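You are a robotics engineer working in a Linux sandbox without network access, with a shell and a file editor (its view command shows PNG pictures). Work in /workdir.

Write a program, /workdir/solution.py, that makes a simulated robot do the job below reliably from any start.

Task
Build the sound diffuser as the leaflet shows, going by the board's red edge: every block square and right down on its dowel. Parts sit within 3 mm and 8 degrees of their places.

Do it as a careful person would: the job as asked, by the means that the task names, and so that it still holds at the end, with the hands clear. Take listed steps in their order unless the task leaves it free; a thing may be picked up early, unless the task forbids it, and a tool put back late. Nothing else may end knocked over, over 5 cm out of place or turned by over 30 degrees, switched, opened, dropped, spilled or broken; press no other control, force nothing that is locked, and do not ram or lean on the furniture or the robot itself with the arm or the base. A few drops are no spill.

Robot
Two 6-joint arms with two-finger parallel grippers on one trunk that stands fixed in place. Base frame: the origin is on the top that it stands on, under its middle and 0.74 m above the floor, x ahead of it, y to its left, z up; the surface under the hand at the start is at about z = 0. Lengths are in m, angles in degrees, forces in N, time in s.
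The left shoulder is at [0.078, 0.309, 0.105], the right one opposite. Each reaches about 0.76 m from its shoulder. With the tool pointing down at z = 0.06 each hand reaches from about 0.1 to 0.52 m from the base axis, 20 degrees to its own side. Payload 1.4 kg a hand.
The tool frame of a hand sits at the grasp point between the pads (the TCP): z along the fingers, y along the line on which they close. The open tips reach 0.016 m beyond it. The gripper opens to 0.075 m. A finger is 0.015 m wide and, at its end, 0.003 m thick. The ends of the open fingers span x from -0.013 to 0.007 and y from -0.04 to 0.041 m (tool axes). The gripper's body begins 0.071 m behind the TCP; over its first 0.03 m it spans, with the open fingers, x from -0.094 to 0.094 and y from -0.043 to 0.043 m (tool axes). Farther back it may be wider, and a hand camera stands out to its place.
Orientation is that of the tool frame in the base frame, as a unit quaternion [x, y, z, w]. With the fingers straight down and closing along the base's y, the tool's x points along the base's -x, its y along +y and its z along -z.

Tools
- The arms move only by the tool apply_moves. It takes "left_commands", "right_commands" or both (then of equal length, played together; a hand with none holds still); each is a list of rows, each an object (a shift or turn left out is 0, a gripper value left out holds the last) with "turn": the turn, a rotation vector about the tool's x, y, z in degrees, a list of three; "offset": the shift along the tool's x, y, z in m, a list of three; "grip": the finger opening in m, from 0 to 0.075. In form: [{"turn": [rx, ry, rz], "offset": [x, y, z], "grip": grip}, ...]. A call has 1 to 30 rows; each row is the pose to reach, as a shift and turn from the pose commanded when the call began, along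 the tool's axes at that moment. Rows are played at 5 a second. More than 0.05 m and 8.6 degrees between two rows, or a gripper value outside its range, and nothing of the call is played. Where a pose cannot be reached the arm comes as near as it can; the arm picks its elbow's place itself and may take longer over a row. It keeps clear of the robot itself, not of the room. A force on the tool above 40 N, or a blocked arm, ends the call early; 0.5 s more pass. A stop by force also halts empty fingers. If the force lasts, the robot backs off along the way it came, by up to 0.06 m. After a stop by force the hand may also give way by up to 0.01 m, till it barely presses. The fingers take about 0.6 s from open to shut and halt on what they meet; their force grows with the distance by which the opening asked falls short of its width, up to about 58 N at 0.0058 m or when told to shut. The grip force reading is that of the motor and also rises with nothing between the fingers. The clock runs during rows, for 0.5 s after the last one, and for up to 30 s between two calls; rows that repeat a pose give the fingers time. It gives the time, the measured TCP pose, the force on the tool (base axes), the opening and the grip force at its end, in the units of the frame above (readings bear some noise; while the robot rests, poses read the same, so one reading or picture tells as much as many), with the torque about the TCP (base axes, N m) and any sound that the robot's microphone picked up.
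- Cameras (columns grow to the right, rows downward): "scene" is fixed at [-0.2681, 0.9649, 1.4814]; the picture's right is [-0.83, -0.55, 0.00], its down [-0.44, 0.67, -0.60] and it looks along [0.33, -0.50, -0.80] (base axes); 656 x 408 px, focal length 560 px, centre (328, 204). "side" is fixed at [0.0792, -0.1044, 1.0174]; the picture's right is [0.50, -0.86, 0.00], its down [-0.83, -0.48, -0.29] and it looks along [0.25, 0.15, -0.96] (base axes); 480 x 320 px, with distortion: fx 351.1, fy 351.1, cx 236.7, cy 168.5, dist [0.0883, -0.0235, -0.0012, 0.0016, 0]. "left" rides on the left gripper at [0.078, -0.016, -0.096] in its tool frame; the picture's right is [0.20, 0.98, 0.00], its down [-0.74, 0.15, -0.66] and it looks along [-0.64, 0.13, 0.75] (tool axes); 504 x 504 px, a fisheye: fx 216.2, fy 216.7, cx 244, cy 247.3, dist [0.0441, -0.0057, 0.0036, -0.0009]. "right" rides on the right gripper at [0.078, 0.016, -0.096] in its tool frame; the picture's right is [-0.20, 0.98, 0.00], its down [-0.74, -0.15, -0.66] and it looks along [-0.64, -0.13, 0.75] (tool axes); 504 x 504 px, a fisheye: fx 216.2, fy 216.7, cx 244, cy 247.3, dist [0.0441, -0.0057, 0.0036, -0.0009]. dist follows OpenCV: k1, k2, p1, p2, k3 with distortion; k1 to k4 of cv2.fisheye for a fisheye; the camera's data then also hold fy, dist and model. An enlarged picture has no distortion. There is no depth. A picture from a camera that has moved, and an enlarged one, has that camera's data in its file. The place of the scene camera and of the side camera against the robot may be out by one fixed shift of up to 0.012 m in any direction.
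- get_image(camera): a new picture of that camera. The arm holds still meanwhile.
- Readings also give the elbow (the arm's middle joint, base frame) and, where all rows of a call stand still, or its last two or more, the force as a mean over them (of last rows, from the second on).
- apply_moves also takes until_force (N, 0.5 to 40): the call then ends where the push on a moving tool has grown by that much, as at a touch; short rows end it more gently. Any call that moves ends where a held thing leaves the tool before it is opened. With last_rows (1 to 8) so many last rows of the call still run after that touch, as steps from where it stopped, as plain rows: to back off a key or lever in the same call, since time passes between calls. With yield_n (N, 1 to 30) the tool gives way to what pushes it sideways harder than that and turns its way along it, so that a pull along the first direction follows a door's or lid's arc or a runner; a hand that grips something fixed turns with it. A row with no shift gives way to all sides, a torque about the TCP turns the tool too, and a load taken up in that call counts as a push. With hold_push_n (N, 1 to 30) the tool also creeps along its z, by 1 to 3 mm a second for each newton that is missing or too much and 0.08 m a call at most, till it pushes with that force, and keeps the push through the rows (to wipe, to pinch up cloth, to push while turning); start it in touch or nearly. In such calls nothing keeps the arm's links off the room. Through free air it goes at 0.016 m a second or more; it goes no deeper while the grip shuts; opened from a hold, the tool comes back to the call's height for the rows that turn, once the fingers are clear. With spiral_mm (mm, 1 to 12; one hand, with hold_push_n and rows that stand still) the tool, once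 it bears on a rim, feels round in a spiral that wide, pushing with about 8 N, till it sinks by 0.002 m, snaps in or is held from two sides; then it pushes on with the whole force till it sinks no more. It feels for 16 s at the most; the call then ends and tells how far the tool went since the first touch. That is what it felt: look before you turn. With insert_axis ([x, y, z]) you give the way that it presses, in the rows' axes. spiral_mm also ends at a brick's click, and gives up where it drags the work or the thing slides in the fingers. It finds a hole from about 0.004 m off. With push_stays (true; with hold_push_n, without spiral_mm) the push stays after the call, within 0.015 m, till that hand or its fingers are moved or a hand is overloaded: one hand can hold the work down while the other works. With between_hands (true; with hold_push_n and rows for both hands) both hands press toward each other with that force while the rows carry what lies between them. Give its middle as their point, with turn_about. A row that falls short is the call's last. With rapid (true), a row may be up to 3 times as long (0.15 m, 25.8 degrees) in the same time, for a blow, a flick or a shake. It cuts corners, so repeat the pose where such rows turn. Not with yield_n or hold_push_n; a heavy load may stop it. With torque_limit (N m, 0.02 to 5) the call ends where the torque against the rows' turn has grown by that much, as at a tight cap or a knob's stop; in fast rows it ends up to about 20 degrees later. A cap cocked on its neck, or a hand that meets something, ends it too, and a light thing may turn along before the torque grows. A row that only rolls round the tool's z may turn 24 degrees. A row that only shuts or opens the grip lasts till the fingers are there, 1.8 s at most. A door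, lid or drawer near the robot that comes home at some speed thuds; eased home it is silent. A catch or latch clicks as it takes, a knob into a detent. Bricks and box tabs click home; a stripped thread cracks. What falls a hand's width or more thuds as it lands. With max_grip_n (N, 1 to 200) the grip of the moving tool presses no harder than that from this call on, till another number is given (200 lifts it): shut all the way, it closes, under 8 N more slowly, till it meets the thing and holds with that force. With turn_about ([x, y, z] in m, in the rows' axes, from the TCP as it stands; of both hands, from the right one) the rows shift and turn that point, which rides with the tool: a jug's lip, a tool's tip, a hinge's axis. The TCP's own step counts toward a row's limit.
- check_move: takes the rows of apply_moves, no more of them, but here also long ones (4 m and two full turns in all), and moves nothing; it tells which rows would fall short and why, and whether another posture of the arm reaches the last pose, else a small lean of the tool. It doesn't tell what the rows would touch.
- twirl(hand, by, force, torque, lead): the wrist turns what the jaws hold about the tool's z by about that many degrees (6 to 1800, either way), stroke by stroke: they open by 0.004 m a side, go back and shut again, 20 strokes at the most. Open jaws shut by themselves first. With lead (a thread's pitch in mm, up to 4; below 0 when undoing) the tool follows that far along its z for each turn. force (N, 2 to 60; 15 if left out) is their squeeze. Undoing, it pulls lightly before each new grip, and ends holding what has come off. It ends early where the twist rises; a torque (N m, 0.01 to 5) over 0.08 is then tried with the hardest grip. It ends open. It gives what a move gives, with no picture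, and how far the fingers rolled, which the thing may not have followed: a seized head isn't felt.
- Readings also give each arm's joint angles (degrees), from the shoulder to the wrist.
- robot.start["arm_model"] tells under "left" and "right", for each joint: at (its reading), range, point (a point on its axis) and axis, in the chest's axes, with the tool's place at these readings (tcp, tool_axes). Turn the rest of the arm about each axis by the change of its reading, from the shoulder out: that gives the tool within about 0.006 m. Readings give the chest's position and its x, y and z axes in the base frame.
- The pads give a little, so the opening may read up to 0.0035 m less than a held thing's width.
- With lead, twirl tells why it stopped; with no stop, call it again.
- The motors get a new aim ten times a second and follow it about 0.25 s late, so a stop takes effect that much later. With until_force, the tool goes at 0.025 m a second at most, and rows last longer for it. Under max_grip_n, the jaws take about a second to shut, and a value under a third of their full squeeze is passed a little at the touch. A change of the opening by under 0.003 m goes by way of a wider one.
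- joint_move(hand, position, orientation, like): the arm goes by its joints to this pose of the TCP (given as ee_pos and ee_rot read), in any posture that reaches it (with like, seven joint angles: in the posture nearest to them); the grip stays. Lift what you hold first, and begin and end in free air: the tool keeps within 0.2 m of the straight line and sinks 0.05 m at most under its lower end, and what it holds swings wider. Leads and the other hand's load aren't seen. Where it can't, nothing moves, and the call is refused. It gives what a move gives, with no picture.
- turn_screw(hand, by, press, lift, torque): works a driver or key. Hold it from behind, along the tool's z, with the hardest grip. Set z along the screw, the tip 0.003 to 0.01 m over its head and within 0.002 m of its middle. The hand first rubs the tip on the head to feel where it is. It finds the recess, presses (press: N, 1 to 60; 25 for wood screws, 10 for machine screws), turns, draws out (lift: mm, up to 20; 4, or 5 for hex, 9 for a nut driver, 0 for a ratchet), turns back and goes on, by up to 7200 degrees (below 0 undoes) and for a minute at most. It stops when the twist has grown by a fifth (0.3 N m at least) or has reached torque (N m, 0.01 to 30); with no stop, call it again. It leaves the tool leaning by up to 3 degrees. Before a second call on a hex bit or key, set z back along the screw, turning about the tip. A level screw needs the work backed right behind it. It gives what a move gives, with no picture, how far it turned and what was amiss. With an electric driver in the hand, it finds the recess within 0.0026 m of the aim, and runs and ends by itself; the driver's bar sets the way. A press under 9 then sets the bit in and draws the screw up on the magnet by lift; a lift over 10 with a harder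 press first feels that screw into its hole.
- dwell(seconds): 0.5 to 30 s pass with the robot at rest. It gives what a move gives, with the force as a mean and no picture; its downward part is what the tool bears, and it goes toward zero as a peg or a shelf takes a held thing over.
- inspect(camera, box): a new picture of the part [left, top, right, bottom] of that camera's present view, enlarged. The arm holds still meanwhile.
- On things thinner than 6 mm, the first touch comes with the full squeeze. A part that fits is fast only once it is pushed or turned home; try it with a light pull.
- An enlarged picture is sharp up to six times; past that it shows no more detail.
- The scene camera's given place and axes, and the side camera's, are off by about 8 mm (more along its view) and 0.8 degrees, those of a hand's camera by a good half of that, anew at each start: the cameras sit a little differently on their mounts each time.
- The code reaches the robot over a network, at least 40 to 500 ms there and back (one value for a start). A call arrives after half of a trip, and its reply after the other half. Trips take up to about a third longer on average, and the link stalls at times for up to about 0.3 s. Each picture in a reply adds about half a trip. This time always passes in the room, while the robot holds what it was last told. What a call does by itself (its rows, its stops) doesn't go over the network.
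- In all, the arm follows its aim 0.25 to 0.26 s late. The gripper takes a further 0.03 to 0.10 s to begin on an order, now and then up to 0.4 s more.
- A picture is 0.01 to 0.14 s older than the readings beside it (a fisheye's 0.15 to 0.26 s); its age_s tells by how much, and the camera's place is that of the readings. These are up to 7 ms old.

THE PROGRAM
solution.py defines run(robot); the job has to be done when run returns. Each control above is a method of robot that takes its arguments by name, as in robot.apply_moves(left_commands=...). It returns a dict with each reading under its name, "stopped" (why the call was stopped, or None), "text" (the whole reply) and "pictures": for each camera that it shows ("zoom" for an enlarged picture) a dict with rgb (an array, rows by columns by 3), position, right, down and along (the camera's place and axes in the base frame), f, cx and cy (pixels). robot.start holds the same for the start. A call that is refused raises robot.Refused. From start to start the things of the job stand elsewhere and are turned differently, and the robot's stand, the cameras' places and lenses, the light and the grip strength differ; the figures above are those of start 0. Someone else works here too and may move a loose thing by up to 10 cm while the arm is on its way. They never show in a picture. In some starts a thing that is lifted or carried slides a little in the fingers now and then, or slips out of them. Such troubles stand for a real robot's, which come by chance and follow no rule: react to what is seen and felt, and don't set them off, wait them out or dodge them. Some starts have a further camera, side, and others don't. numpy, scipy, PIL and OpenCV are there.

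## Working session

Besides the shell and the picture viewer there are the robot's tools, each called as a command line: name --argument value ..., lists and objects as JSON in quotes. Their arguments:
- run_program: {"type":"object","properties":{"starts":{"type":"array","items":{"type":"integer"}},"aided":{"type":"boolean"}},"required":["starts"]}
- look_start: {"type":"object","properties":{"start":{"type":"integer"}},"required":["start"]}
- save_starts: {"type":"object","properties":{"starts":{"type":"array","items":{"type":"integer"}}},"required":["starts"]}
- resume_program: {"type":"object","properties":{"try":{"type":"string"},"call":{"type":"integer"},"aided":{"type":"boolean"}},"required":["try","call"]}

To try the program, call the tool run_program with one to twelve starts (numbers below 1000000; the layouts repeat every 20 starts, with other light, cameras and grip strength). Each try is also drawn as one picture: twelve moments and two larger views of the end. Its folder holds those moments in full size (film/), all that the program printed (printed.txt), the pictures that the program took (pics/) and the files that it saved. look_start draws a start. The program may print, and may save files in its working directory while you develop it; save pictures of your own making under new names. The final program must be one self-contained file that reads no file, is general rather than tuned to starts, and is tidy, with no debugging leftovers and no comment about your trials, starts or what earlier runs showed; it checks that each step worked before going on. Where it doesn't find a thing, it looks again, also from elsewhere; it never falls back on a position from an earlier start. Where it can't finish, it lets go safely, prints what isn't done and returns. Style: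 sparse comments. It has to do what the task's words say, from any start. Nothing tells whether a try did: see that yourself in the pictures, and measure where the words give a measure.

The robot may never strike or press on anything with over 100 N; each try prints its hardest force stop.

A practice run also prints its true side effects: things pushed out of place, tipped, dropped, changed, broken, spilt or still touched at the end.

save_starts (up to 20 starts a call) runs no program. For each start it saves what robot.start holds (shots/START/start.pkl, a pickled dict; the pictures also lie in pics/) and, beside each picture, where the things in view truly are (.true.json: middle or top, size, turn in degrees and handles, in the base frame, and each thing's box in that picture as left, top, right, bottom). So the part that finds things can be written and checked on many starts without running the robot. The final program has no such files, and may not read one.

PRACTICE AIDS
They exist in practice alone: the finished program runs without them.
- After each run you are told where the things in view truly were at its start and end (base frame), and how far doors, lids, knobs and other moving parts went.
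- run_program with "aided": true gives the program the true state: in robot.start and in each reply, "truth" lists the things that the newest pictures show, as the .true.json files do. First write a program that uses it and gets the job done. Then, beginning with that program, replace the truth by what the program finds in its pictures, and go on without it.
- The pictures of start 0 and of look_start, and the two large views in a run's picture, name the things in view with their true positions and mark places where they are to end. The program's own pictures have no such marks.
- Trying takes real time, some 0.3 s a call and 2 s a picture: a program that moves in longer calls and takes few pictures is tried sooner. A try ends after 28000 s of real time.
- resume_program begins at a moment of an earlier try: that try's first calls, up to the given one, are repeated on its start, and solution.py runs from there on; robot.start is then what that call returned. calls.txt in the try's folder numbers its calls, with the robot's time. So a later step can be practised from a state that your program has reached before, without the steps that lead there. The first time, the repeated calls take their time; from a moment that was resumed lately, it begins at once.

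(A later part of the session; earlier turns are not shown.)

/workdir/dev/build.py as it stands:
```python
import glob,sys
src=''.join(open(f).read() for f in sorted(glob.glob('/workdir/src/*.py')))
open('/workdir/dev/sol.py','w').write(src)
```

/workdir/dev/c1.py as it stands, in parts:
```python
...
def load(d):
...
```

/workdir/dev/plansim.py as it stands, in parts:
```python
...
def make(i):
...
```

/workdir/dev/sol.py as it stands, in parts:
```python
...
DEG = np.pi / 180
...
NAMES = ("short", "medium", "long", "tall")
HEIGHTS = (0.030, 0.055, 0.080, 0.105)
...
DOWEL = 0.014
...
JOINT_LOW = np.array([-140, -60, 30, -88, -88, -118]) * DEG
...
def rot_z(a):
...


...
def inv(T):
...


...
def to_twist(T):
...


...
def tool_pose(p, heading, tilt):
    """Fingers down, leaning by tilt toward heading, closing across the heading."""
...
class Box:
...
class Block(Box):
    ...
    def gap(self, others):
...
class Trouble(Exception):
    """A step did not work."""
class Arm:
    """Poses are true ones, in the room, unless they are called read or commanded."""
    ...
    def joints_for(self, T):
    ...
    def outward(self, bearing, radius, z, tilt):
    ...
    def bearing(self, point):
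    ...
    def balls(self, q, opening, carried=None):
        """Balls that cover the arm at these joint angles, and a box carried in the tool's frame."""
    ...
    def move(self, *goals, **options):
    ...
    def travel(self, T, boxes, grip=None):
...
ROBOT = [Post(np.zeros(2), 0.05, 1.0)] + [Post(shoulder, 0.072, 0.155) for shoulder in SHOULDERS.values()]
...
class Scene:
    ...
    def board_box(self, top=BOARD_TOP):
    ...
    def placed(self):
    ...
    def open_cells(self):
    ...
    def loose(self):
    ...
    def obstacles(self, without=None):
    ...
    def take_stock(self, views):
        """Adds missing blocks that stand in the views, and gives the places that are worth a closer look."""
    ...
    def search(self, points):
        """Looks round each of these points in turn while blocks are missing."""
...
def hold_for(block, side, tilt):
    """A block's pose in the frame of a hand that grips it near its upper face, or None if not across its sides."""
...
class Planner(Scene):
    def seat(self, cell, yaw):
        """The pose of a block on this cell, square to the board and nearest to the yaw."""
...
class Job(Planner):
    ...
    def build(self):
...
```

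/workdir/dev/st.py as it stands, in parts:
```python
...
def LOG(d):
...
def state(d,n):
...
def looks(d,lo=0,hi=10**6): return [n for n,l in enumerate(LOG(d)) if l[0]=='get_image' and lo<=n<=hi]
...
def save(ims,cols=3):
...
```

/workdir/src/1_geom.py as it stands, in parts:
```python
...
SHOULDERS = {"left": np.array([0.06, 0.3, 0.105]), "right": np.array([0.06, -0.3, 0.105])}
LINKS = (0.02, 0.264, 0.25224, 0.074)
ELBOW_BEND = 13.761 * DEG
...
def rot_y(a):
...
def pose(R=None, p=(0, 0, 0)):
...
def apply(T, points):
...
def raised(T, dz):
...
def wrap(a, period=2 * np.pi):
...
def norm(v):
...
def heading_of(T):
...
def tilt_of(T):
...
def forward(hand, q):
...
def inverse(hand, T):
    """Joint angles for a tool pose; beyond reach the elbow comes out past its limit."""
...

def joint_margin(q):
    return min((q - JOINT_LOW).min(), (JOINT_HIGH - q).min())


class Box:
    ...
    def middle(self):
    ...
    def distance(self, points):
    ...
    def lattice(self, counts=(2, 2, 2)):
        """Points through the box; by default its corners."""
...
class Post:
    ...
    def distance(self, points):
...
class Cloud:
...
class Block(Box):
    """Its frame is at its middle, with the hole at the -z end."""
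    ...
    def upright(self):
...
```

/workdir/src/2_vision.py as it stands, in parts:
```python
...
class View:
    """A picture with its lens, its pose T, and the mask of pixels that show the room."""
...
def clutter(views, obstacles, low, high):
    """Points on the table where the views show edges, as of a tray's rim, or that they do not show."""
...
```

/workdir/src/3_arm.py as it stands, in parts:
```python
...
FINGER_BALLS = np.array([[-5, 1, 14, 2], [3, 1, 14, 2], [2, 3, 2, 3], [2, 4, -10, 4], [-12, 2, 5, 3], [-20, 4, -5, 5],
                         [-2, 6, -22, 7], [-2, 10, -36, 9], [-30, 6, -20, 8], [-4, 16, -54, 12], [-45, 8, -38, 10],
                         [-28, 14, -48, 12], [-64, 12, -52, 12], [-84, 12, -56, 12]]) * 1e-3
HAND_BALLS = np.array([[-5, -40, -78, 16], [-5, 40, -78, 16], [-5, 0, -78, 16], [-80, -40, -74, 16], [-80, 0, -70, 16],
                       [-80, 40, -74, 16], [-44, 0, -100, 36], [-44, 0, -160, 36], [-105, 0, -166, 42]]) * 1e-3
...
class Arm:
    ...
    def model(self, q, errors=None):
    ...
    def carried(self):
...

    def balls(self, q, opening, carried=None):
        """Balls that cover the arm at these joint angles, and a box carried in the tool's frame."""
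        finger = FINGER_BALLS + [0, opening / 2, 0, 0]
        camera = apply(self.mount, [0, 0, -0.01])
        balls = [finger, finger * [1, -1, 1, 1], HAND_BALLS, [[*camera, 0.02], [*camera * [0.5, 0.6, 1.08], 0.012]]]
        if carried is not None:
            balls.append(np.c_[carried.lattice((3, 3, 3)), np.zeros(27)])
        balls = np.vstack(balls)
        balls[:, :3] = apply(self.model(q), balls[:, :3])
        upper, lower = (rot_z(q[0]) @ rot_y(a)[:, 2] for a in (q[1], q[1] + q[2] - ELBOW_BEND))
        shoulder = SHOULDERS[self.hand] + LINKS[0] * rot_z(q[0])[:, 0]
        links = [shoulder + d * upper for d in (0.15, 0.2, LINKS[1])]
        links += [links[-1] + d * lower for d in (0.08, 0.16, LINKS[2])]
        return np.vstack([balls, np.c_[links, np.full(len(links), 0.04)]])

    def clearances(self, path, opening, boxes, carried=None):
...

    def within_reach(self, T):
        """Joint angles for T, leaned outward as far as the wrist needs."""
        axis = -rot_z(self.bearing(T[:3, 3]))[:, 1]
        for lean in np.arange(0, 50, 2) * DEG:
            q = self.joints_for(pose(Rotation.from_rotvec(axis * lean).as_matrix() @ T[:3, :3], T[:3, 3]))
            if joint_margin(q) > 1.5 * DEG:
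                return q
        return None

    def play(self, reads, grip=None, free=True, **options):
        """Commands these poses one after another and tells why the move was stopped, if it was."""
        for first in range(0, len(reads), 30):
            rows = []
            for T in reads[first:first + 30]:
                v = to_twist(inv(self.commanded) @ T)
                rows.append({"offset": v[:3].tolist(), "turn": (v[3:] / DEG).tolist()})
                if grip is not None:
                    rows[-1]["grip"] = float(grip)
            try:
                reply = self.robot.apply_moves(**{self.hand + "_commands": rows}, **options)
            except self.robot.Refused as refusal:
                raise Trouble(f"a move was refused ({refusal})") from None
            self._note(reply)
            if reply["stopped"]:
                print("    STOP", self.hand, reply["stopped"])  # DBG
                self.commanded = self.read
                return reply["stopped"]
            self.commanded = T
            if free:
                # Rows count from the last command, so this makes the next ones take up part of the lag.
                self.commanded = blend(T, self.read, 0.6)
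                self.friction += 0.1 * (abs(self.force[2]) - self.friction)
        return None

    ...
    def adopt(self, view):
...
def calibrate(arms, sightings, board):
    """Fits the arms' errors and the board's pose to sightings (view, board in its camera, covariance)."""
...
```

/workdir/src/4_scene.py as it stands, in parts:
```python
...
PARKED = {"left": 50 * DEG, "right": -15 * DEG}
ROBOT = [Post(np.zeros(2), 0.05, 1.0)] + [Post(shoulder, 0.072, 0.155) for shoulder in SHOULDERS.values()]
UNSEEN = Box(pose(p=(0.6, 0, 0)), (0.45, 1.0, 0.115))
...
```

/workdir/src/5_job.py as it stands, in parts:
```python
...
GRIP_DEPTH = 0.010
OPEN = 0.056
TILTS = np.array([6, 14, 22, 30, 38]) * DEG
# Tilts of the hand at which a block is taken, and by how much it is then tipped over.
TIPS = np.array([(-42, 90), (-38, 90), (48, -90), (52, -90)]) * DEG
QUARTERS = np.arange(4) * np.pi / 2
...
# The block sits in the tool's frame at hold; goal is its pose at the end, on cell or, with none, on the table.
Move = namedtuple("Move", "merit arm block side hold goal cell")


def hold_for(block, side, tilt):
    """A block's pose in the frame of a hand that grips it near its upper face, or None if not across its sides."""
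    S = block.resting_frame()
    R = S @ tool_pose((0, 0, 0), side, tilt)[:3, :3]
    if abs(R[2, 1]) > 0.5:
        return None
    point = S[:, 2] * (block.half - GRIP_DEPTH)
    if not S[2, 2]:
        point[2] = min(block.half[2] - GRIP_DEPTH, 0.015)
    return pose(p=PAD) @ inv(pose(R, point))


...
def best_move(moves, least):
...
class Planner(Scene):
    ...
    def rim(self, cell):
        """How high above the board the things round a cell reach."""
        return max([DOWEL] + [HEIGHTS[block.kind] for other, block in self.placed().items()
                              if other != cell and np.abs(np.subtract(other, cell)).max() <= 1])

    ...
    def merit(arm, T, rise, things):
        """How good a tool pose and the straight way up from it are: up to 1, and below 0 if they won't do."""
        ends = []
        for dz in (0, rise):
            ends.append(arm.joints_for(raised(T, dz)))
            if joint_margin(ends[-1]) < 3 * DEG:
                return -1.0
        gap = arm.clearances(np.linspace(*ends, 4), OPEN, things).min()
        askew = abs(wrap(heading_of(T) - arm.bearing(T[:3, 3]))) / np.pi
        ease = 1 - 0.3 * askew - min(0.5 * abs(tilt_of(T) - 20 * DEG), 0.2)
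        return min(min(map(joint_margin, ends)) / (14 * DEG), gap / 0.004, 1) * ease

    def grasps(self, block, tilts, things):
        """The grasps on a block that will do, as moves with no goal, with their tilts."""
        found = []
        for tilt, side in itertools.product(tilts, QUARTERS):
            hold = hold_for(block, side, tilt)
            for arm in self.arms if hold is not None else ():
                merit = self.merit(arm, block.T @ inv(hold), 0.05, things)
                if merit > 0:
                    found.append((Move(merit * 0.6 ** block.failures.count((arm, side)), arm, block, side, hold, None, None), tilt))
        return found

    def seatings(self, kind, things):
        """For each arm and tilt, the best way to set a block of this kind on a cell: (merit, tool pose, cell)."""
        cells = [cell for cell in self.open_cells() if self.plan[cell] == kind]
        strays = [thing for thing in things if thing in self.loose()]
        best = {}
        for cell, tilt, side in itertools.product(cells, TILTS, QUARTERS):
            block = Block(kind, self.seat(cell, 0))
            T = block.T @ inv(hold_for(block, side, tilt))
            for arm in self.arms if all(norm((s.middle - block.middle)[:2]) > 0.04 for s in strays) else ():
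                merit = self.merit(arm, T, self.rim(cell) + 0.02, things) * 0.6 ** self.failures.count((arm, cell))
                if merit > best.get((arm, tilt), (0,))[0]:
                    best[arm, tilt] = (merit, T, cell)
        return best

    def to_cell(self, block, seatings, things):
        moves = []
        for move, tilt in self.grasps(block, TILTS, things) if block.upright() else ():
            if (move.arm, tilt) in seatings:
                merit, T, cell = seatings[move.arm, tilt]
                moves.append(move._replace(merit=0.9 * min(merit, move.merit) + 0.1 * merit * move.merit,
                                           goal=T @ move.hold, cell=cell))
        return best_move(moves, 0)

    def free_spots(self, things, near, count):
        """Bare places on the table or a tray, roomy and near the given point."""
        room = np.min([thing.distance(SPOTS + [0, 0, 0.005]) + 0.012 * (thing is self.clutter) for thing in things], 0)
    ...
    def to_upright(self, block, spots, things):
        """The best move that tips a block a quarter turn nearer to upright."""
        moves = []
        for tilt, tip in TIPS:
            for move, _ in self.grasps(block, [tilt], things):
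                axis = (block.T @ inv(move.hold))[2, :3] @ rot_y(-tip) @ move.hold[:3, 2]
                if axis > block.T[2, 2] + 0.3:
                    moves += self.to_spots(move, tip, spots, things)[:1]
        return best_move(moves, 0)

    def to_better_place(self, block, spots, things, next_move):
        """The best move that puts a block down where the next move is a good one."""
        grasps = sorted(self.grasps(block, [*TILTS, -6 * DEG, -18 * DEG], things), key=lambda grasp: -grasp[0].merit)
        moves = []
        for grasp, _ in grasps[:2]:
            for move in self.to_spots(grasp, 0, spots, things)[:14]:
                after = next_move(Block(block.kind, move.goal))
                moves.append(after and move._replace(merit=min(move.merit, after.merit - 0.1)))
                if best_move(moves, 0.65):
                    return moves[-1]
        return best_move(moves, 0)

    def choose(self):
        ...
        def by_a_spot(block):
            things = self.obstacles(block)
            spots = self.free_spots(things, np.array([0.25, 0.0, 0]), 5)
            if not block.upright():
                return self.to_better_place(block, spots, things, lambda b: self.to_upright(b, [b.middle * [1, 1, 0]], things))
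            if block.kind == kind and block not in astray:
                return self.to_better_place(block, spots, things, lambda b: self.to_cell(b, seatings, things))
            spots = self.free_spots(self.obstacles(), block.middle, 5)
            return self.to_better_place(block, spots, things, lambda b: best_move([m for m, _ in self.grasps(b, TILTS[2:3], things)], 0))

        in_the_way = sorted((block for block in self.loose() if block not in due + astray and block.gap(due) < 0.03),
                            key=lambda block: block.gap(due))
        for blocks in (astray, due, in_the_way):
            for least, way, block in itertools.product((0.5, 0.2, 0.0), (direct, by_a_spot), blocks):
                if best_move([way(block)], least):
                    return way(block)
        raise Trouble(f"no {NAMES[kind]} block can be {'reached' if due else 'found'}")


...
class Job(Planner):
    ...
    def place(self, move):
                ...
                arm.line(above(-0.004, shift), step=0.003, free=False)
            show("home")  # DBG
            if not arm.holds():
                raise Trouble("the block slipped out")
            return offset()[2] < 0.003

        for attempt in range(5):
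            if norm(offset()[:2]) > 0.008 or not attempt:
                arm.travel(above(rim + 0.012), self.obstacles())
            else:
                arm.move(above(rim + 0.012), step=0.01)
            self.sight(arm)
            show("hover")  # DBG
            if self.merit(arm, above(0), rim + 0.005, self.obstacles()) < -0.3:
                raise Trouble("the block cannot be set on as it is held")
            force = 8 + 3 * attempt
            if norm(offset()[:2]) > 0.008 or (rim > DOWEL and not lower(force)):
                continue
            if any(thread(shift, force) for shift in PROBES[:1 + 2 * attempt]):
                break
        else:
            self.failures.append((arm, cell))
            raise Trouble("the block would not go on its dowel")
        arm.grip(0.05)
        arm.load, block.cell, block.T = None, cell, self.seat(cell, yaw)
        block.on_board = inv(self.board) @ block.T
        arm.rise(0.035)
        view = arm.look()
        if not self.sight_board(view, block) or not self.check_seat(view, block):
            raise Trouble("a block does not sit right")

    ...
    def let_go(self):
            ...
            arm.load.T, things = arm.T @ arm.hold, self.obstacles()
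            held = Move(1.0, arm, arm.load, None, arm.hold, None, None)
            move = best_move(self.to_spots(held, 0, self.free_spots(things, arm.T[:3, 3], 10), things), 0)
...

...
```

View /workdir/v/m.png

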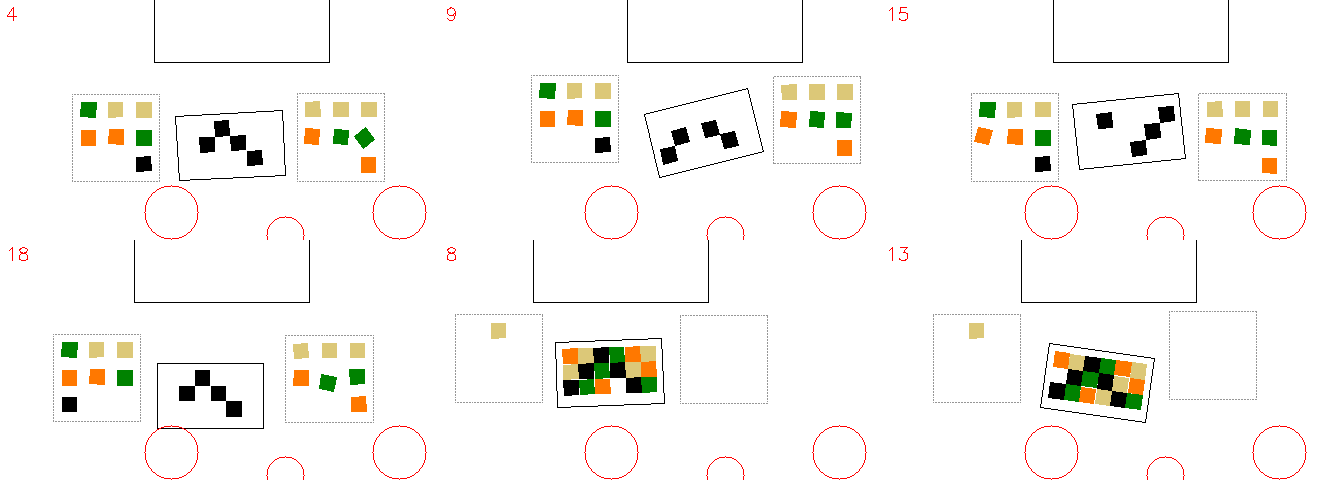

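```bash
cd /workdir/dev; cat > p3.py <<'E'
from plansim import *
for i in map(int,sys.argv[1:]):
    j=make(i)
    try:
        with contextlib.redirect_stdout(io.StringIO()): j.build()
    except RuntimeError: pass
    if not j.open_cells(): continue
    k=min(j.plan[c] for c in j.open_cells());a=j.arms[0]
    if k==0: b=[b for b in j.loose() if b.kind==0][0];rise=.05
    else: c=j.open_cells()[0];b=Block(k,j.seat(c,0));rise=j.rim(c)+.02
    th=j.obstacles(b);print(i,b.middle.round(3).tolist(),rise)
    for side in QUARTERS:
        o=[]
        for t in range(-18,55,8):
            T=b.T@inv(hold_for(b,side,t*DEG));q=[a.joints_for(raised(T,z)) for z in(0,rise)];M=np.minimum(q-JOINT_LOW,JOINT_HIGH-q).min(0)
            B=np.array([a.balls(x,OPEN) for x in np.linspace(*q,4)]);G=np.array([x.distance(B[...,:3])-B[...,3] for x in th]).min(1);w=np.unravel_index(G.argmin(),G.shape)
            o.append('%d:q%d=%d,%s%d=%d'%(t,M.argmin(),M.min()/DEG,type(th[w[0]]).__name__[0],w[1],G.min()*1e3))
        if abs(wrap(heading_of(T)-a.bearing(b.middle)))<2.2: print('  ',round(heading_of(T)/DEG),' '.join(o))
E
python3 p3.py 4 9 15 18 8 13
```

```text
4 [0.188, 0.372, 0.019] 0.05
   -87 -18:q2=14,B9=-7 -10:q3=15,B9=-6 -2:q3=13,B9=-5 6:q5=10,B9=-5 14:q5=0,B9=-5 22:q5=-8,B11=-3 30:q5=-17,B11=-3 38:q5=-25,B11=-3 46:q5=-32,B11=0 54:q5=-38,B9=0
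   3 -18:q3=10,B34=-6 -10:q3=14,B32=-12 -2:q3=18,P37=-23 6:q3=21,P37=-33 14:q2=17,P37=-39 22:q2=13,P37=-43 30:q2=8,P37=-44 38:q1=3,P37=-43 46:q1=0,P37=-43 54:q2=0,P37=-43
   93 -18:q3=13,B23=-3 -10:q3=15,B23=-5 -2:q3=17,B23=-5 6:q3=18,B23=-5 14:q2=18,B23=-6 22:q2=17,B23=-7 30:q2=16,B25=-4 38:q3=13,B25=-4 46:q3=8,B37=-8 54:q5=-5,B37=-21
9 [0.238, 0.322, 0.019] 0.05
   -87 -18:q3=18,B9=-7 -10:q3=19,B9=-6 -2:q3=19,B9=-5 6:q3=18,B9=-5 14:q3=16,B9=-5 22:q3=13,B11=-3 30:q5=5,B11=-3 38:q5=-3,B11=-3 46:q5=-13,B11=0 54:q5=-22,B9=0
   3 -18:q3=9,B34=-6 -10:q3=15,B32=-12 -2:q3=20,B32=0 6:q3=25,P37=-10 14:q2=21,P37=-23 22:q2=15,P37=-35 30:q2=9,P37=-43 38:q2=4,P37=-49 46:q1=-5,P37=-53 54:q1=-21,P37=-54
   93 -18:q3=17,B23=-3 -10:q3=18,B23=-5 -2:q3=19,B23=-5 6:q3=19,B23=-5 14:q3=18,B23=-6 22:q3=16,B23=-7 30:q3=13,B25=-4 38:q5=4,B25=-4 46:q5=-5,B25=-5 54:q5=-16,B37=-21
15 [0.188, 0.322, 0.019] 0.05
   -87 -18:q3=13,B9=-7 -10:q3=13,B9=-6 -2:q3=13,B9=-5 6:q3=12,B9=-5 14:q3=10,B9=-5 22:q3=7,B11=-3 30:q5=-2,B11=-3 38:q5=-13,B11=-3 46:q5=-23,B11=0 54:q5=-32,B9=0
   3 -18:q3=10,P37=-10 -10:q3=13,P37=-25 -2:q3=17,P37=-35 6:q2=19,P37=-48 14:q2=15,P37=-63 22:q2=10,P37=-79 30:q1=0,P37=-89 38:q1=-12,P37=-83 46:q1=-26,P37=-80 54:q1=-34,P37=-79
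   93 -18:q3=12,B23=-3 -10:q3=13,B23=-5 -2:q3=14,B23=-5 6:q3=14,B23=-5 14:q3=12,B23=-6 22:q3=10,B23=-7 30:q3=7,B25=-4 38:q5=-2,B25=-4 46:q5=-14,P37=-12 54:q5=-25,B37=-21
18 [0.187, 0.567, 0.019] 0.05
   0 -18:q3=12,B32=1 -10:q3=16,B26=6 -2:q3=20,B24=10 6:q3=24,B24=16 14:q3=27,C1=16 22:q3=29,C1=16 30:q3=32,C1=16 38:q3=33,C1=16 46:q3=34,C1=16 54:q5=31,C1=16
   90 -18:q3=2,B21=5 -10:q3=10,B21=6 -2:q3=18,B21=6 6:q3=26,B21=6 14:q3=34,B21=5 22:q2=37,B21=5 30:q2=29,B21=4 38:q2=22,B21=6 46:q2=15,B23=5 54:q2=7,B23=0
   180 -18:q5=20,C14=17 -10:q5=16,C14=17 -2:q5=11,C14=17 6:q5=6,C15=17 14:q5=1,B37=11 22:q5=-3,B37=-7 30:q5=-9,B37=-22 38:q5=-15,B37=-21 46:q5=-22,B37=-21 54:q5=-29,B37=-21
8 [0.236, 0.281, 0.074] 0.125
   2 -18:q3=-29,B19=-4 -10:q3=-23,B19=-2 -2:q3=-18,B19=0 6:q3=-12,B19=2 14:q3=-6,B19=5 22:q3=0,B19=8 30:q3=5,P37=-5 38:q1=9,P37=-23 46:q1=0,P37=-37 54:q1=-8,P37=-38
   92 -18:q3=-19,B15=13 -10:q3=-18,B15=14 -2:q3=-18,B15=14 6:q3=-19,B17=13 14:q3=-21,B17=11 22:q3=-24,B17=8 30:q3=-29,B17=6 38:q3=-33,B17=3 46:q3=-38,B17=2 54:q3=-43,B20=0
   -88 -18:q3=-21,B5=-4 -10:q3=-19,B5=-2 -2:q3=-18,B5=0 6:q3=-17,B5=2 14:q3=-17,B5=5 22:q3=-19,B5=8 30:q3=-22,B5=11 38:q3=-26,B4=12 46:q3=-31,B0=13 54:q3=-37,B0=13
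13 [0.263, 0.279, 0.074] 0.125
   -8 -18:q3=-30,B19=-4 -10:q3=-24,B19=-2 -2:q3=-18,B19=0 6:q3=-11,B19=2 14:q3=-4,B19=5 22:q3=2,B19=8 30:q3=9,P37=-4 38:q1=15,P37=-23 46:q1=6,P37=-27 54:q1=-2,P37=-28
   82 -18:q3=-19,B15=13 -10:q3=-18,B15=14 -2:q3=-17,B15=14 6:q3=-17,B17=13 14:q3=-18,B17=11 22:q3=-20,B17=8 30:q3=-23,B17=6 38:q3=-27,B17=3 46:q3=-32,B37=-12 54:q3=-37,B37=-16
   -98 -18:q3=-18,B5=-4 -10:q3=-17,B5=-2 -2:q3=-17,B5=0 6:q3=-17,B5=2 14:q3=-19,B5=5 22:q3=-21,B5=8 30:q3=-25,B5=11 38:q3=-29,B4=12 46:q3=-34,B0=13 54:q3=-39,B0=13
```

```bash
cd /workdir; python3 - <<'E'
s=open('/workdir/src/5_job.py').read()
s=s.replace("TILTS = np.array([6, 14, 22, 30, 38]) * DEG","TILTS = np.array([-2, 6, 14, 20, 25, 30, 38]) * DEG")
a=s.index("    def seatings(");b=s.index("    def to_cell(")
s=s[:a]+'''    def seatings(self, kind, things):
        """For each arm and tilt, the best way to set a block of this kind on a cell: (merit, tool pose, cell)."""
        strays = [thing for thing in things if thing in self.loose()]
        ways, later = {}, {}
        for cell in (cell for cell in self.open_cells() if self.plan[cell] == kind):
            block = Block(kind, self.seat(cell, 0))
            if all(stray.gap([Box(block.T, (*block.half[:2], 0.3))]) > 0.001
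                   or norm(stray.middle - block.middle) < 0.005 for stray in strays):
                tools = [(tilt, block.T @ inv(hold_for(block, side, tilt))) for tilt in TILTS for side in QUARTERS]
                rated = [(self.merit(arm, T, self.rim(cell) + HOVER, things), arm, tilt, T)
                         for arm in self.arms for tilt, T in tools]
                ways[cell] = [way for way in rated if way[0] > 0]
                later[cell] = max([self.merit(arm, T, HEIGHTS[kind] + HOVER, things) + 0.01 * merit
                                   for merit, arm, _, T in ways[cell]], default=1)
        best = {}
        for cell in ways:
            # A cell waits for a neighbour that would be hard to reach over it.
            waits = any(touching(cell, other) and later[other] < min(later[cell], 0.4) for other in ways)
            for merit, arm, tilt, T in ways[cell]:
                merit *= (0.15 if waits else 1) * 0.6 ** self.failures.count((arm, cell))
                if merit > best.get((arm, tilt), (0,))[0]:
                    best[arm, tilt] = (merit, T, cell)
        return best

'''+s[b:]
s=s.replace('''        return max([DOWEL] + [HEIGHTS[block.kind] for other, block in self.placed().items()
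                              if other != cell and np.abs(np.subtract(other, cell)).max() <= 1])''','''        return max([DOWEL] + [HEIGHTS[block.kind] for other, block in self.placed().items() if touching(cell, other)])''')
s=s.replace('''def hold_for(''','''def touching(cell, other):
    return np.abs(np.subtract(cell, other)).max() == 1


def hold_for(''')
s=s.replace("OPEN = 0.056\n","OPEN = 0.056\nHOVER = 0.011\n").replace("rim + 0.012","rim + HOVER")
a=s.index("        in_the_way = sorted(");b=s.index("        raise Trouble(f\"no {NAMES")
s=s[:a]+'''        def in_the_way():
            for other, block in itertools.product(self.loose(), due):
                things = self.obstacles(block)
                if other.kind != kind and block.gap([other]) < 0.1 and not self.grasps(block, TILTS, things):
                    if self.grasps(block, TILTS, [thing for thing in things if thing is not other]):
                        yield other

        for blocks in (astray, due, in_the_way()):
            for least, way, block in itertools.product((0.5, 0.2, 0.0), (direct, by_a_spot), blocks):
                if best_move([way(block)], least):
                    return way(block)
'''+s[b:]
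open('/workdir/src/5_job.py','w').write(s)
E
python3 dev/build.py; cd dev; sed -i 's/    if k==0: b=/    if k==0 and i!=18: b=/; s/j.rim(c)+.02/j.rim(c)+HOVER/' p3.py; (python3 plansim.py 0 1 2 3 4 5 6 7 8 9 > /tmp/a & python3 plansim.py 10 11 12 13 14 15 16 17 18 19 >/tmp/b; wait; cat /tmp/a /tmp/b) | cut -c1-200;  python3 p3.py 18
```

```text
0 18 18 rllllrlllrrllrrrll min merit 0.63 gap 5.2 207 391 cpu 7 
1 18 18 rllllrlllrlllllllRl min merit 0.64 gap 5.2 216 419 cpu 9 
2 18 18 rllllrlllrlllrrlll min merit 0.75 gap 5.2 208 410 cpu 7 
3 18 18 rllllrllrrrllrrllRl min merit 0.45 gap 2.3 218 421 cpu 10 
4 18 18 rrllLlrrllrlllrrlll min merit 0.42 gap 4.5 218 421 cpu 10 
5 18 18 rllllrlllrlllrlllRl min merit 0.51 gap 5.2 218 424 cpu 9 
6 18 18 rllllrrllrrllrrrll min merit 0.78 gap 5.2 207 387 cpu 7 
7 18 18 rllllrlllrlllrrlll min merit 0.52 gap 5.2 207 399 cpu 7 
8 18 18 llllllllllllLllllll min merit 0.31 gap 5.2 212 397 cpu 11 
9 18 18 rlllLlrrllrrllrrrll min merit 0.59 gap 5.2 216 416 cpu 9 
10 18 18 rllllrrllrrllrrlll min merit 0.55 gap 2.1 207 394 cpu 8 
11 18 18 rllllrlllrlllrrlll min merit 0.50 gap 4.8 207 398 cpu 9 
12 18 18 rrlllrrllrrllrrrll min merit 0.70 gap 5.2 208 398 cpu 7 
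13 18 18 rllllrlllrlllrrlll min merit 0.46 gap 5.2 207 399 cpu 9 
14 18 18 rllllrlllrrllrllRlRl min merit 0.55 gap 5.2 229 440 cpu 9 
15 18 18 rlllLlrllRlrrllrrlll min merit 0.38 gap 3.1 228 457 cpu 11 
16 18 18 rllllrrllrrllrrrll min merit 0.78 gap 5.2 207 397 cpu 7 
17 18 18 lllllrrllrlllrrrll min merit 0.77 gap 4.6 207 390 cpu 7 
18 18 4 rlll min merit 0.87 gap 5.3 48 92 cpu 5 ['left short [0.2 0.5 0. ] 86 20 (1, 1) -90 20 merit 0.87 friction 0.2 call 36', '  TROUBLE no short block can be reached call 48']
19 18 18 rllllrrllrlllrrrll min merit 0.77 gap 3.7 207 392 cpu 7 
18 [0.175, 0.298, 0.036] 0.040999999999999995
   0 -18:q3=7,B19=-4 -10:q3=11,P37=-8 -2:q3=13,P37=-18 6:q3=16,P37=-31 14:q2=17,P37=-46 22:q1=7,P37=-62 30:q1=-4,P37=-67 38:q1=-16,P37=-63 46:q1=-30,P38=-71 54:q3=-33,P38=-69
   90 -18:q3=9,P9=-10 -10:q3=9,P9=-11 -2:q3=10,P9=-12 6:q3=9,P9=-12 14:q3=7,P9=-11 22:q3=4,P11=-10 30:q5=0,P11=-10 38:q5=-11,P33=-12 46:q5=-22,B37=-12 54:q5=-32,B37=-17
   -90 -18:q3=9,P23=-9 -10:q3=9,P23=-11 -2:q3=10,P23=-12 6:q3=9,P23=-12 14:q3=7,P23=-11 22:q3=4,P25=-10 30:q3=0,P25=-10 38:q5=-10,P31=-11 46:q5=-21,P31=-12 54:q5=-31,P31=-10
```

```bash
cd /workdir && cat > solution.py <<'E'
import sys; sys.path.insert(0,'/workdir/dev')
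from sol import *
import pickle,time
def run(robot):
    out=[];h='left';a=Arm(robot,h);a.move(tool_pose(np.r_[a.T[:2,3],0.175],0,14*DEG));a.travel(a.outward(.2,.27,.18,.3),[],0.05)
    for b,hd,t,z in itertools.product((0,40),(-100,-90,-60,-30,0,30,60,90),(-10,2,14,28),(.047,.09,.125)):
        Ts=[a.outward(b*DEG,r,z,t*DEG) for r in(.26,.07)]
        for T in Ts: T[:3,:3]=rot_z(hd*DEG)@T[:3,:3]
        r=robot.check_move(**{h+'_commands':[{'offset':v[:3].tolist(),'turn':(v[3:]/DEG).tolist()} for v in(to_twist(inv(a.commanded)@T) for T in Ts)]})
        out.append(((b,hd,t,z),r['text']))
    pickle.dump(out,open('cm.pkl','wb'))
E
```

```text
(no output)
```

run_program --starts '[18]' --aided true

```text
start 18: the program ran to its end; ended at 43 s after 194 calls; force stops 0; side effects: none; picture: runs/012_start18/film.png
truly, at the start (base frame, m): diffuser board middle [0.21, 0.196, 0.018], turned -90.0 degrees; short diffuser block middle [0.187, 0.567, 0.019], turned -90.0 degrees; short diffuser block middle [0.181, -0.046, 0.019], turned -89.0 degrees; short diffuser block middle [0.184, 0.495, 0.019], turned -94.0 degrees; short diffuser block middle [0.186, -0.122, 0.019], turned -90.0 degrees; short diffuser block middle [0.188, 0.422, 0.019], turned -87.0 degrees; medium diffuser block middle [0.188, -0.194, 0.032], turned -88.0 degrees; medium diffuser block middle [0.257, 0.567, 0.032], turned -90.0 degrees; medium diffuser block middle [0.257, -0.043, 0.032], turned -91.0 degrees; medium diffuser block middle [0.26, 0.494, 0.032], turned -92.0 degrees; long diffuser block middle [0.243, -0.112, 0.044], turned -101.0 degrees; long diffuser block middle [0.257, 0.421, 0.044], turned -90.0 degrees; long diffuser block middle [0.26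, -0.19, 0.044], turned -89.0 degrees; long diffuser block middle [0.331, 0.567, 0.044], turned -93.0 degrees; tall diffuser block middle [0.328, -0.042, 0.057], turned -85.0 degrees; tall diffuser block middle [0.331, 0.496, 0.057], turned -88.0 degrees
truly, at the end (base frame, m): diffuser board middle [0.21, 0.196, 0.018], turned -90.0 degrees; short diffuser block middle [0.187, 0.567, 0.019], turned -90.0 degrees; short diffuser block middle [0.181, -0.046, 0.019], turned -89.0 degrees; short diffuser block middle [0.184, 0.495, 0.019], turned -94.0 degrees; short diffuser block middle [0.186, -0.122, 0.019], turned -90.0 degrees; short diffuser block middle [0.188, 0.422, 0.019], turned -87.0 degrees; medium diffuser block middle [0.188, -0.194, 0.032], turned -88.0 degrees; medium diffuser block middle [0.257, 0.567, 0.032], turned -90.0 degrees; medium diffuser block middle [0.257, -0.043, 0.032], turned -91.0 degrees; medium diffuser block middle [0.26, 0.494, 0.032], turned -92.0 degrees; long diffuser block middle [0.243, -0.112, 0.044], turned -101.0 degrees; long diffuser block middle [0.257, 0.421, 0.044], turned -90.0 degrees; long diffuser block middle [0.26, -0.19, 0.044], turned -89.0 degrees; long diffuser block middle [0.331, 0.567, 0.044], turned -93.0 degrees; tall diffuser block middle [0.328, -0.042, 0.057], turned -85.0 degrees; tall diffuser block middle [0.331, 0.496, 0.057], turned -88.0 degrees
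```

```bash
cd /workdir/dev; cat > d3.py <<'E'
from st import *
import re
O=dict(pickle.load(open('../runs/012_start18/cm.pkl','rb')))
class F: start=pickle.load(open('../shots/1/start.pkl','rb'))
a=Arm(F,'left')
for b,z in ((0,.047),(40,.047),(0,.09),(0,.125)):
  for t in(-10,2,14,28):
    o=[]
    for hd in (-100,-90,-60,-30,0,30,60,90):
        x=O[b,hd,t,z];m=re.search(r'row 2: ([^;]*);.*?short by ([\d.]+)',x)
        if not m or 'row 1' in x: o.append('     -     ');continue
        r=.07+float(m[2]);T=a.outward(b*DEG,r,z,t*DEG);T[:3,:3]=rot_z(hd*DEG)@T[:3,:3];B=a.balls(inverse('left',T),.05);g=ROBOT[1].distance(B[:,:3])-B[:,3]
        o.append('%3d%s[%2d]%3d'%(r*1e3,'b' if 'body' in m[1] else 'j',g.argmin(),g.min()*1e3))
    print(b,z,'%3d'%t,' '.join(o))
E
python3 d3.py
```

```text
0 0.047 -10 124b[28] -5 118b[28] -7 106b[37]-10 134b[37]-10 133b[37]-10  76b[ 1]-12 104b[ 9] -2 116b[29] -9
0 0.047   2 125b[28] -2 121b[28] -6 116b[37] -3 152b[37]-18 159b[37]-18  90b[37]-26 113b[29] -5 121b[29] -6
0 0.047  14 122b[25] -2 121b[28] -5 125b[28] -4 168b[37]-15 186b[37]-11 105b[37]-20 122b[29] -7 121b[29] -5
0 0.047  28 139j[31]  9 121b[25] -1 131b[28] -7 185b[37] -8 211b[37] -2 119b[29]-14 131b[29] -7 118b[11] -4
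40 0.047 -10 121b[28] -8 116b[28] -9 106b[37]-10 135b[37]-10 132b[37]-10  98b[37]-10 103b[ 9] -3 120b[29] -5
40 0.047   2 122b[28] -5 119b[28] -8 114b[37] -4 153b[37]-18 159b[37]-18 100b[37]-24 112b[29] -6 121b[29] -6
40 0.047  14 122b[25] -2 121b[28] -5 125b[28] -4 168b[37]-15 187b[37]-10 103b[37]-20 121b[29] -8 121b[29] -5
40 0.047  28 130j[31]  1 119b[25] -3 132b[28] -6 186b[37] -7 211b[37] -2 122b[37]-11 129b[29] -9 120b[11] -2
0 0.09 -10 110b[23]-16 105b[23]-18  98b[23] -7  97b[15]  7 101b[ 1] 25  85b[ 1] -3  98b[ 9] -7 103b[ 9]-20
0 0.09   2 110b[23]-14 107b[23]-17 103b[23]-11 110b[28] 13 120b[37] 16  88b[ 9] -5 104b[ 9]-10 105b[ 9]-19
0 0.09  14 109b[25]-15 108b[23]-16 109b[23]-13 135b[37] -4 157b[37] -4  93b[ 9]-12 108b[ 9]-14 106b[ 9]-18
0 0.09  28 139j[25] 16 108j[25]-14 116b[23]-14 158b[37]-28 195b[37]-18  98b[ 9]-20 114b[ 9]-16 105j[11]-17
0 0.125 -10 110j[21] -3 107j[21] -3  94j[20] -6  88b[15]  0  78j[ 1]  3  88b[ 1]  0  97b[ 6] -3 101j[ 6] -8
0 0.125   2 110j[22] -2 101j[20] -8  95b[20] -8  86b[17] -2  79b[ 3]  5  87b[ 3] -1  97b[ 6] -6  97j[ 6]-12
0 0.125  14 131j[25] 17 116j[21]  1  95b[20]-11  83b[20] -9  97b[ 7] 16  82b[ 6]-10  94b[ 6]-12 111j[ 7] -2
0 0.125  28 188j[39] 56 155j[23] 36 101j[20] -8  74b[17]-17 155b[37]  2  75b[ 3]-16 100j[ 6] -9 152j[ 9] 33
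```

```bash
cd /workdir; python3 - <<'E'
s=open('/workdir/src/3_arm.py').read()
a=s.index("    def balls(");b=s.index("    def within_reach(")
s=s[:a]+'''    def clearances(self, path, opening, things, carried=None):
        """The least gap at each posture of a path round the arm and a box carried in the tool's frame."""
        finger = FINGER_BALLS + [0, opening / 2, 0, 0]
        camera = apply(self.mount, [0, 0, -0.01])
        balls = [finger, finger * [1, -1, 1, 1], HAND_BALLS, [[*camera, 0.02], [*camera * [0.5, 0.6, 1.08], 0.012]]]
        balls = np.vstack(balls + ([np.c_[carried.lattice((3, 3, 3)), np.zeros(27)]] if carried else []))
        hand = np.array([apply(self.model(q), balls[:, :3]) for q in path])
        points = np.concatenate([hand, [link_points(self.hand, q) for q in path]], 1)
        gaps = np.min([points[..., 2]] + [thing.distance(points) for thing in things], 0)
        gaps -= np.r_[balls[:, 3], np.full(points.shape[1] - len(balls), 0.04)]
        # The robot keeps clear of its own shoulder by its readings.
        as_read = np.array([apply(forward(self.hand, q), balls[:, :3]) for q in path])
        own = Post(SHOULDERS[self.hand], 0.069, 0.155).distance(as_read) - balls[:, 3]
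        return np.minimum(gaps.min(1), own.min(1))

'''+s[b:]
open('/workdir/src/3_arm.py','w').write(s)
s=open('/workdir/src/1_geom.py').read()
s=s.replace('''def joint_margin(''','''def link_points(hand, q):
    upper, lower = (rot_z(q[0]) @ rot_y(a)[:, 2] for a in (q[1], q[1] + q[2] - ELBOW_BEND))
    shoulder = SHOULDERS[hand] + LINKS[0] * rot_z(q[0])[:, 0]
    points = [shoulder + d * upper for d in (0.15, 0.2, LINKS[1])]
    return points + [points[-1] + d * lower for d in (0.08, 0.16, LINKS[2])]


def joint_margin(''')
open('/workdir/src/1_geom.py','w').write(s)
s=open('/workdir/src/4_scene.py').read()
s=s.replace("Post(shoulder, 0.072, 0.155)","Post(shoulder, 0.062, 0.15)")
open('/workdir/src/4_scene.py','w').write(s)
s=open('/workdir/src/5_job.py').read()
s=s.replace("np.array([-2, 6, 14, 20, 25, 30, 38])","np.array([-24, -19, -11, -2, 6, 14, 20, 25, 30, 38])")
s=s.replace('"merit arm block side hold goal cell"','"merit arm block side tilt hold goal cell"')
s=s.replace('''                    found.append((Move(merit * 0.6 ** block.failures.count((arm, side)), arm, block, side, hold, None, None), tilt))
''','''                    merit *= 0.6 ** block.failures.count((arm, side))
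                    found.append(Move(merit, arm, block, side, tilt, hold, None, None))
''').replace("as moves with no goal, with their tilts.","as moves with no goal.")
s=s.replace('''        for move, tilt in self.grasps(block, TILTS, things) if block.upright() else ():
            if (move.arm, tilt) in seatings:
                merit, T, cell = seatings[move.arm, tilt]''','''        for move in self.grasps(block, TILTS, things) if block.upright() else ():
            if (move.arm, move.tilt) in seatings:
                merit, T, cell = seatings[move.arm, move.tilt]''')
s=s.replace("for move, _ in self.grasps(block, [tilt], things)","for move in self.grasps(block, [tilt], things)")
s=s.replace("sorted(self.grasps(block, [*TILTS, -6 * DEG, -18 * DEG], things), key=lambda grasp: -grasp[0].merit)","sorted(self.grasps(block, TILTS, things), key=lambda grasp: -grasp.merit)").replace("for grasp, _ in grasps[:2]","for grasp in grasps[:2]")
s=s.replace("best_move([m for m, _ in self.grasps(b, TILTS[2:3], things)], 0)","best_move(self.grasps(b, [20 * DEG], things), 0)")
s=s.replace("Move(1.0, arm, arm.load, None, arm.hold, None, None)","Move(1.0, arm, arm.load, None, None, arm.hold, None, None)")
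s=s.replace("self.failures.count((arm, cell))","self.failures.count((arm, tilt, cell))").replace("            self.failures.append((arm, cell))\n","            self.failures += [(arm, move.tilt, cell)] * 2\n")
s=s.replace('''                later[cell] = max([self.merit(arm, T, HEIGHTS[kind] + HOVER, things) + 0.01 * merit
                                   for merit, arm, _, T in ways[cell]], default=1)''','''                crowd = things + [Block(kind, self.seat(other, 0)) for other in cells if touching(cell, other)]
                later[cell] = max([self.merit(arm, T, HEIGHTS[kind] + HOVER, crowd) + 0.01 * merit
                                   for merit, arm, _, T in sorted(ways[cell], key=lambda way: -way[0])[:6]], default=1)''')
s=s.replace('''        for cell in (cell for cell in self.open_cells() if self.plan[cell] == kind):
''','''        cells = [cell for cell in self.open_cells() if self.plan[cell] == kind]
        for cell in cells:
''')
s=s.replace("min(0.5 * abs(tilt_of(T) - 20 * DEG), 0.2)","0.25 * np.tanh(2 * abs(tilt_of(T) - 20 * DEG))")
open('/workdir/src/5_job.py','w').write(s)
E
python3 dev/build.py; cd dev;  (python3 plansim.py 0 1 2 3 4 5 6 7 8 9 > /tmp/a & python3 plansim.py 10 11 12 13 14 15 16 17 18 19 >/tmp/b; wait; cat /tmp/a /tmp/b) | cut -c1-200
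```

```text
0 18 18 rllllrlllrrllrrrll min merit 0.65 gap 5.2 207 391 cpu 7 
1 18 18 rllllrlllrlllllllRl min merit 0.65 gap 5.2 216 418 cpu 8 
2 18 18 rllllrlllrlllrrlll min merit 0.77 gap 5.2 208 410 cpu 8 
3 18 18 rllllrllrrrllrrllRl min merit 0.46 gap 2.3 218 421 cpu 11 
4 18 18 rrllLlrrllrlllrrlll min merit 0.25 gap 1.6 218 422 cpu 10 
5 18 17 rllllrlllrlllrlllRl min merit 0.52 gap 5.2 212 411 cpu 7 ['left tall [0.2 0.  0.1] -22 38 (4, 1) -74 38 merit 0.76 friction 0.0 call 206', '  TROUBLE there is no clear way call 212']
6 18 18 rllllrrllrrllrrrll min merit 0.79 gap 5.2 207 387 cpu 6 
7 18 18 rllllrlllrlllrrlll min merit 0.52 gap 5.2 207 399 cpu 7 
8 18 18 llllllllllllLllllll min merit 0.31 gap 5.2 212 397 cpu 11 
9 18 18 rlllLlrrllrrllrrrll min merit 0.23 gap 1.6 216 418 cpu 8 
10 18 18 rllllrrllrrllrrlll min merit 0.57 gap 2.1 207 394 cpu 7 
11 18 18 rllllrlllrlllrrlll min merit 0.50 gap 5.2 207 398 cpu 9 
12 18 18 rrlllrrllrrllrrrll min merit 0.72 gap 5.2 208 398 cpu 7 
13 18 18 rllllrlllrlllrrlll min merit 0.46 gap 5.2 207 399 cpu 9 
14 18 18 rllllrlllrrllrllRlRl min merit 0.57 gap 5.2 229 441 cpu 9 
15 18 18 rlllLrlrllrrllrrlll min merit 0.18 gap 1.6 221 444 cpu 8 
16 18 18 rllllrrllrrllrrrll min merit 0.80 gap 5.2 207 396 cpu 7 
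17 18 18 lllllrrllrlllrrrll min merit 0.79 gap 4.6 207 390 cpu 7 
18 18 18 rllllrlllrlllrrrll min merit 0.30 gap 4.3 209 408 cpu 19 
19 18 18 rllllrrllrlllrrrll min merit 0.79 gap 3.7 207 392 cpu 6 
```

```bash
cd /workdir; python3 - <<'E'
s=open('/workdir/src/5_job.py').read()
a=s.index("        def in_the_way():");b=s.index("        raise Trouble(f\"no {NAMES")
s=s[:a]+'''        def in_the_way(least):
            """Blocks without which one that is due could be gripped."""
            for block in due:
                things = self.obstacles(block)
                for other in () if best_move(self.grasps(block, TILTS, things), least) else self.loose():
                    rest = [thing for thing in things if thing is not other]
                    if other.kind != kind and block.gap([other]) < 0.1 and best_move(self.grasps(block, TILTS, rest), least):
                        yield other

        for least, blocks in ((0.5, astray), (0.2, astray), (0, astray), (0.5, due), (0.3, due), (0.4, in_the_way(0.5)),
                              (0.15, due), (0.1, in_the_way(0.15)), (0, due), (0, in_the_way(0))):
            for way, block in itertools.product((direct, by_a_spot), blocks):
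                if best_move([way(block)], least):
                    return way(block)
'''+s[b:]
open('/workdir/src/5_job.py','w').write(s)
s=open('/workdir/src/3_arm.py').read()
a=s.index("    def within_reach(");b=s.index("    def play(")
s=s[:a]+'''    def within_reach(self, T):
        """Joint angles for T, leaned outward as far as the wrist needs and drawn in as far as the elbow needs."""
        ahead, side, _ = rot_z(self.bearing(T[:3, 3])).T
        lean = Rotation.from_rotvec(-2 * DEG * side).as_matrix()
        for _ in range(30):
            q = self.joints_for(T)
            if joint_margin(q) > 1.5 * DEG:
                return q
            too_far = q[2] < JOINT_LOW[2] + 1.5 * DEG
            T = pose(T[:3, :3], T[:3, 3] - 0.005 * ahead) if too_far else pose(lean @ T[:3, :3], T[:3, 3])
        return None

'''+s[b:]
open('/workdir/src/3_arm.py','w').write(s)
E
python3 dev/build.py; cd dev;  (python3 plansim.py 4 5 8 > /tmp/a & python3 plansim.py 9 15 18 >/tmp/b; wait; cat /tmp/a /tmp/b) | cut -c1-200
cat > e1.py <<'E'
from st import *
import harness
# replay the survey of an old run through the present code
L=LOG('010');job,arm,v=state('010',47)
views=[]
for n in looks('010',0,47):
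    k,a,r=L[n];arm=[x for x in job.arms if x.hand==a['camera']][0];arm.opening=.075;views.append(arm.adopt(View(r['pictures'][arm.hand])))
job.clutter=None;t0=time.time();job.calibrate(views);print(time.time()-t0);job.take_stock(views);print(time.time()-t0)
P=clutter(views,job.blocks+[job.board_box()],(0.08, -0.42), (0.52, 0.72));print(time.time()-t0,len(P));job.clutter=Cloud(P)
im=np.full((400,900,3),255,np.uint8);uv=lambda P:np.c_[(0.75-P[:,1])*750,(0.55-P[:,0])*750].astype(np.int32)
for u in uv(P): cv2.circle(im,tuple(map(int,u)),1,(150,150,150))
for b in job.blocks: cv2.fillConvexPoly(im,cv2.convexHull(uv(b.lattice())),[(0,0,0),(0,120,255),(0,130,0),(120,200,220)][b.kind])
for u in uv(np.array(job.free_spots(job.obstacles(),np.array([.25,0,0]),20))): cv2.circle(im,tuple(map(int,u)),3,(255,0,0))
save([im])
E
python3 e1.py
```

```text
4 18 18 rrllLlrrllrlllrrlll min merit 0.42 gap 4.5 218 421 cpu 10 
5 18 17 rllllrlllrlllrlllRl min merit 0.52 gap 5.2 212 411 cpu 7 ['left tall [0.2 0.  0.1] -22 38 (4, 1) -74 38 merit 0.76 friction 0.0 call 206', '  TROUBLE there is no clear way call 212']
8 18 18 llllllllllllLllllll min merit 0.31 gap 5.2 212 396 cpu 12 
9 18 18 rlllLlrrllrrllrrrll min merit 0.60 gap 5.2 216 417 cpu 9 
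15 18 18 rlllLllrllrrllrrlll min merit 0.53 gap 4.0 219 434 cpu 9 
18 18 18 rllllrlllrlllrrrll min merit 0.30 gap 4.3 209 408 cpu 20 
  calibration rrllllllllrrrrrr 1.9
  calibration rrllllllllrrrrrr 1.9
10.347745418548584
  stock 18 [] 4
15.438906192779541
16.18935465812683 15583
```

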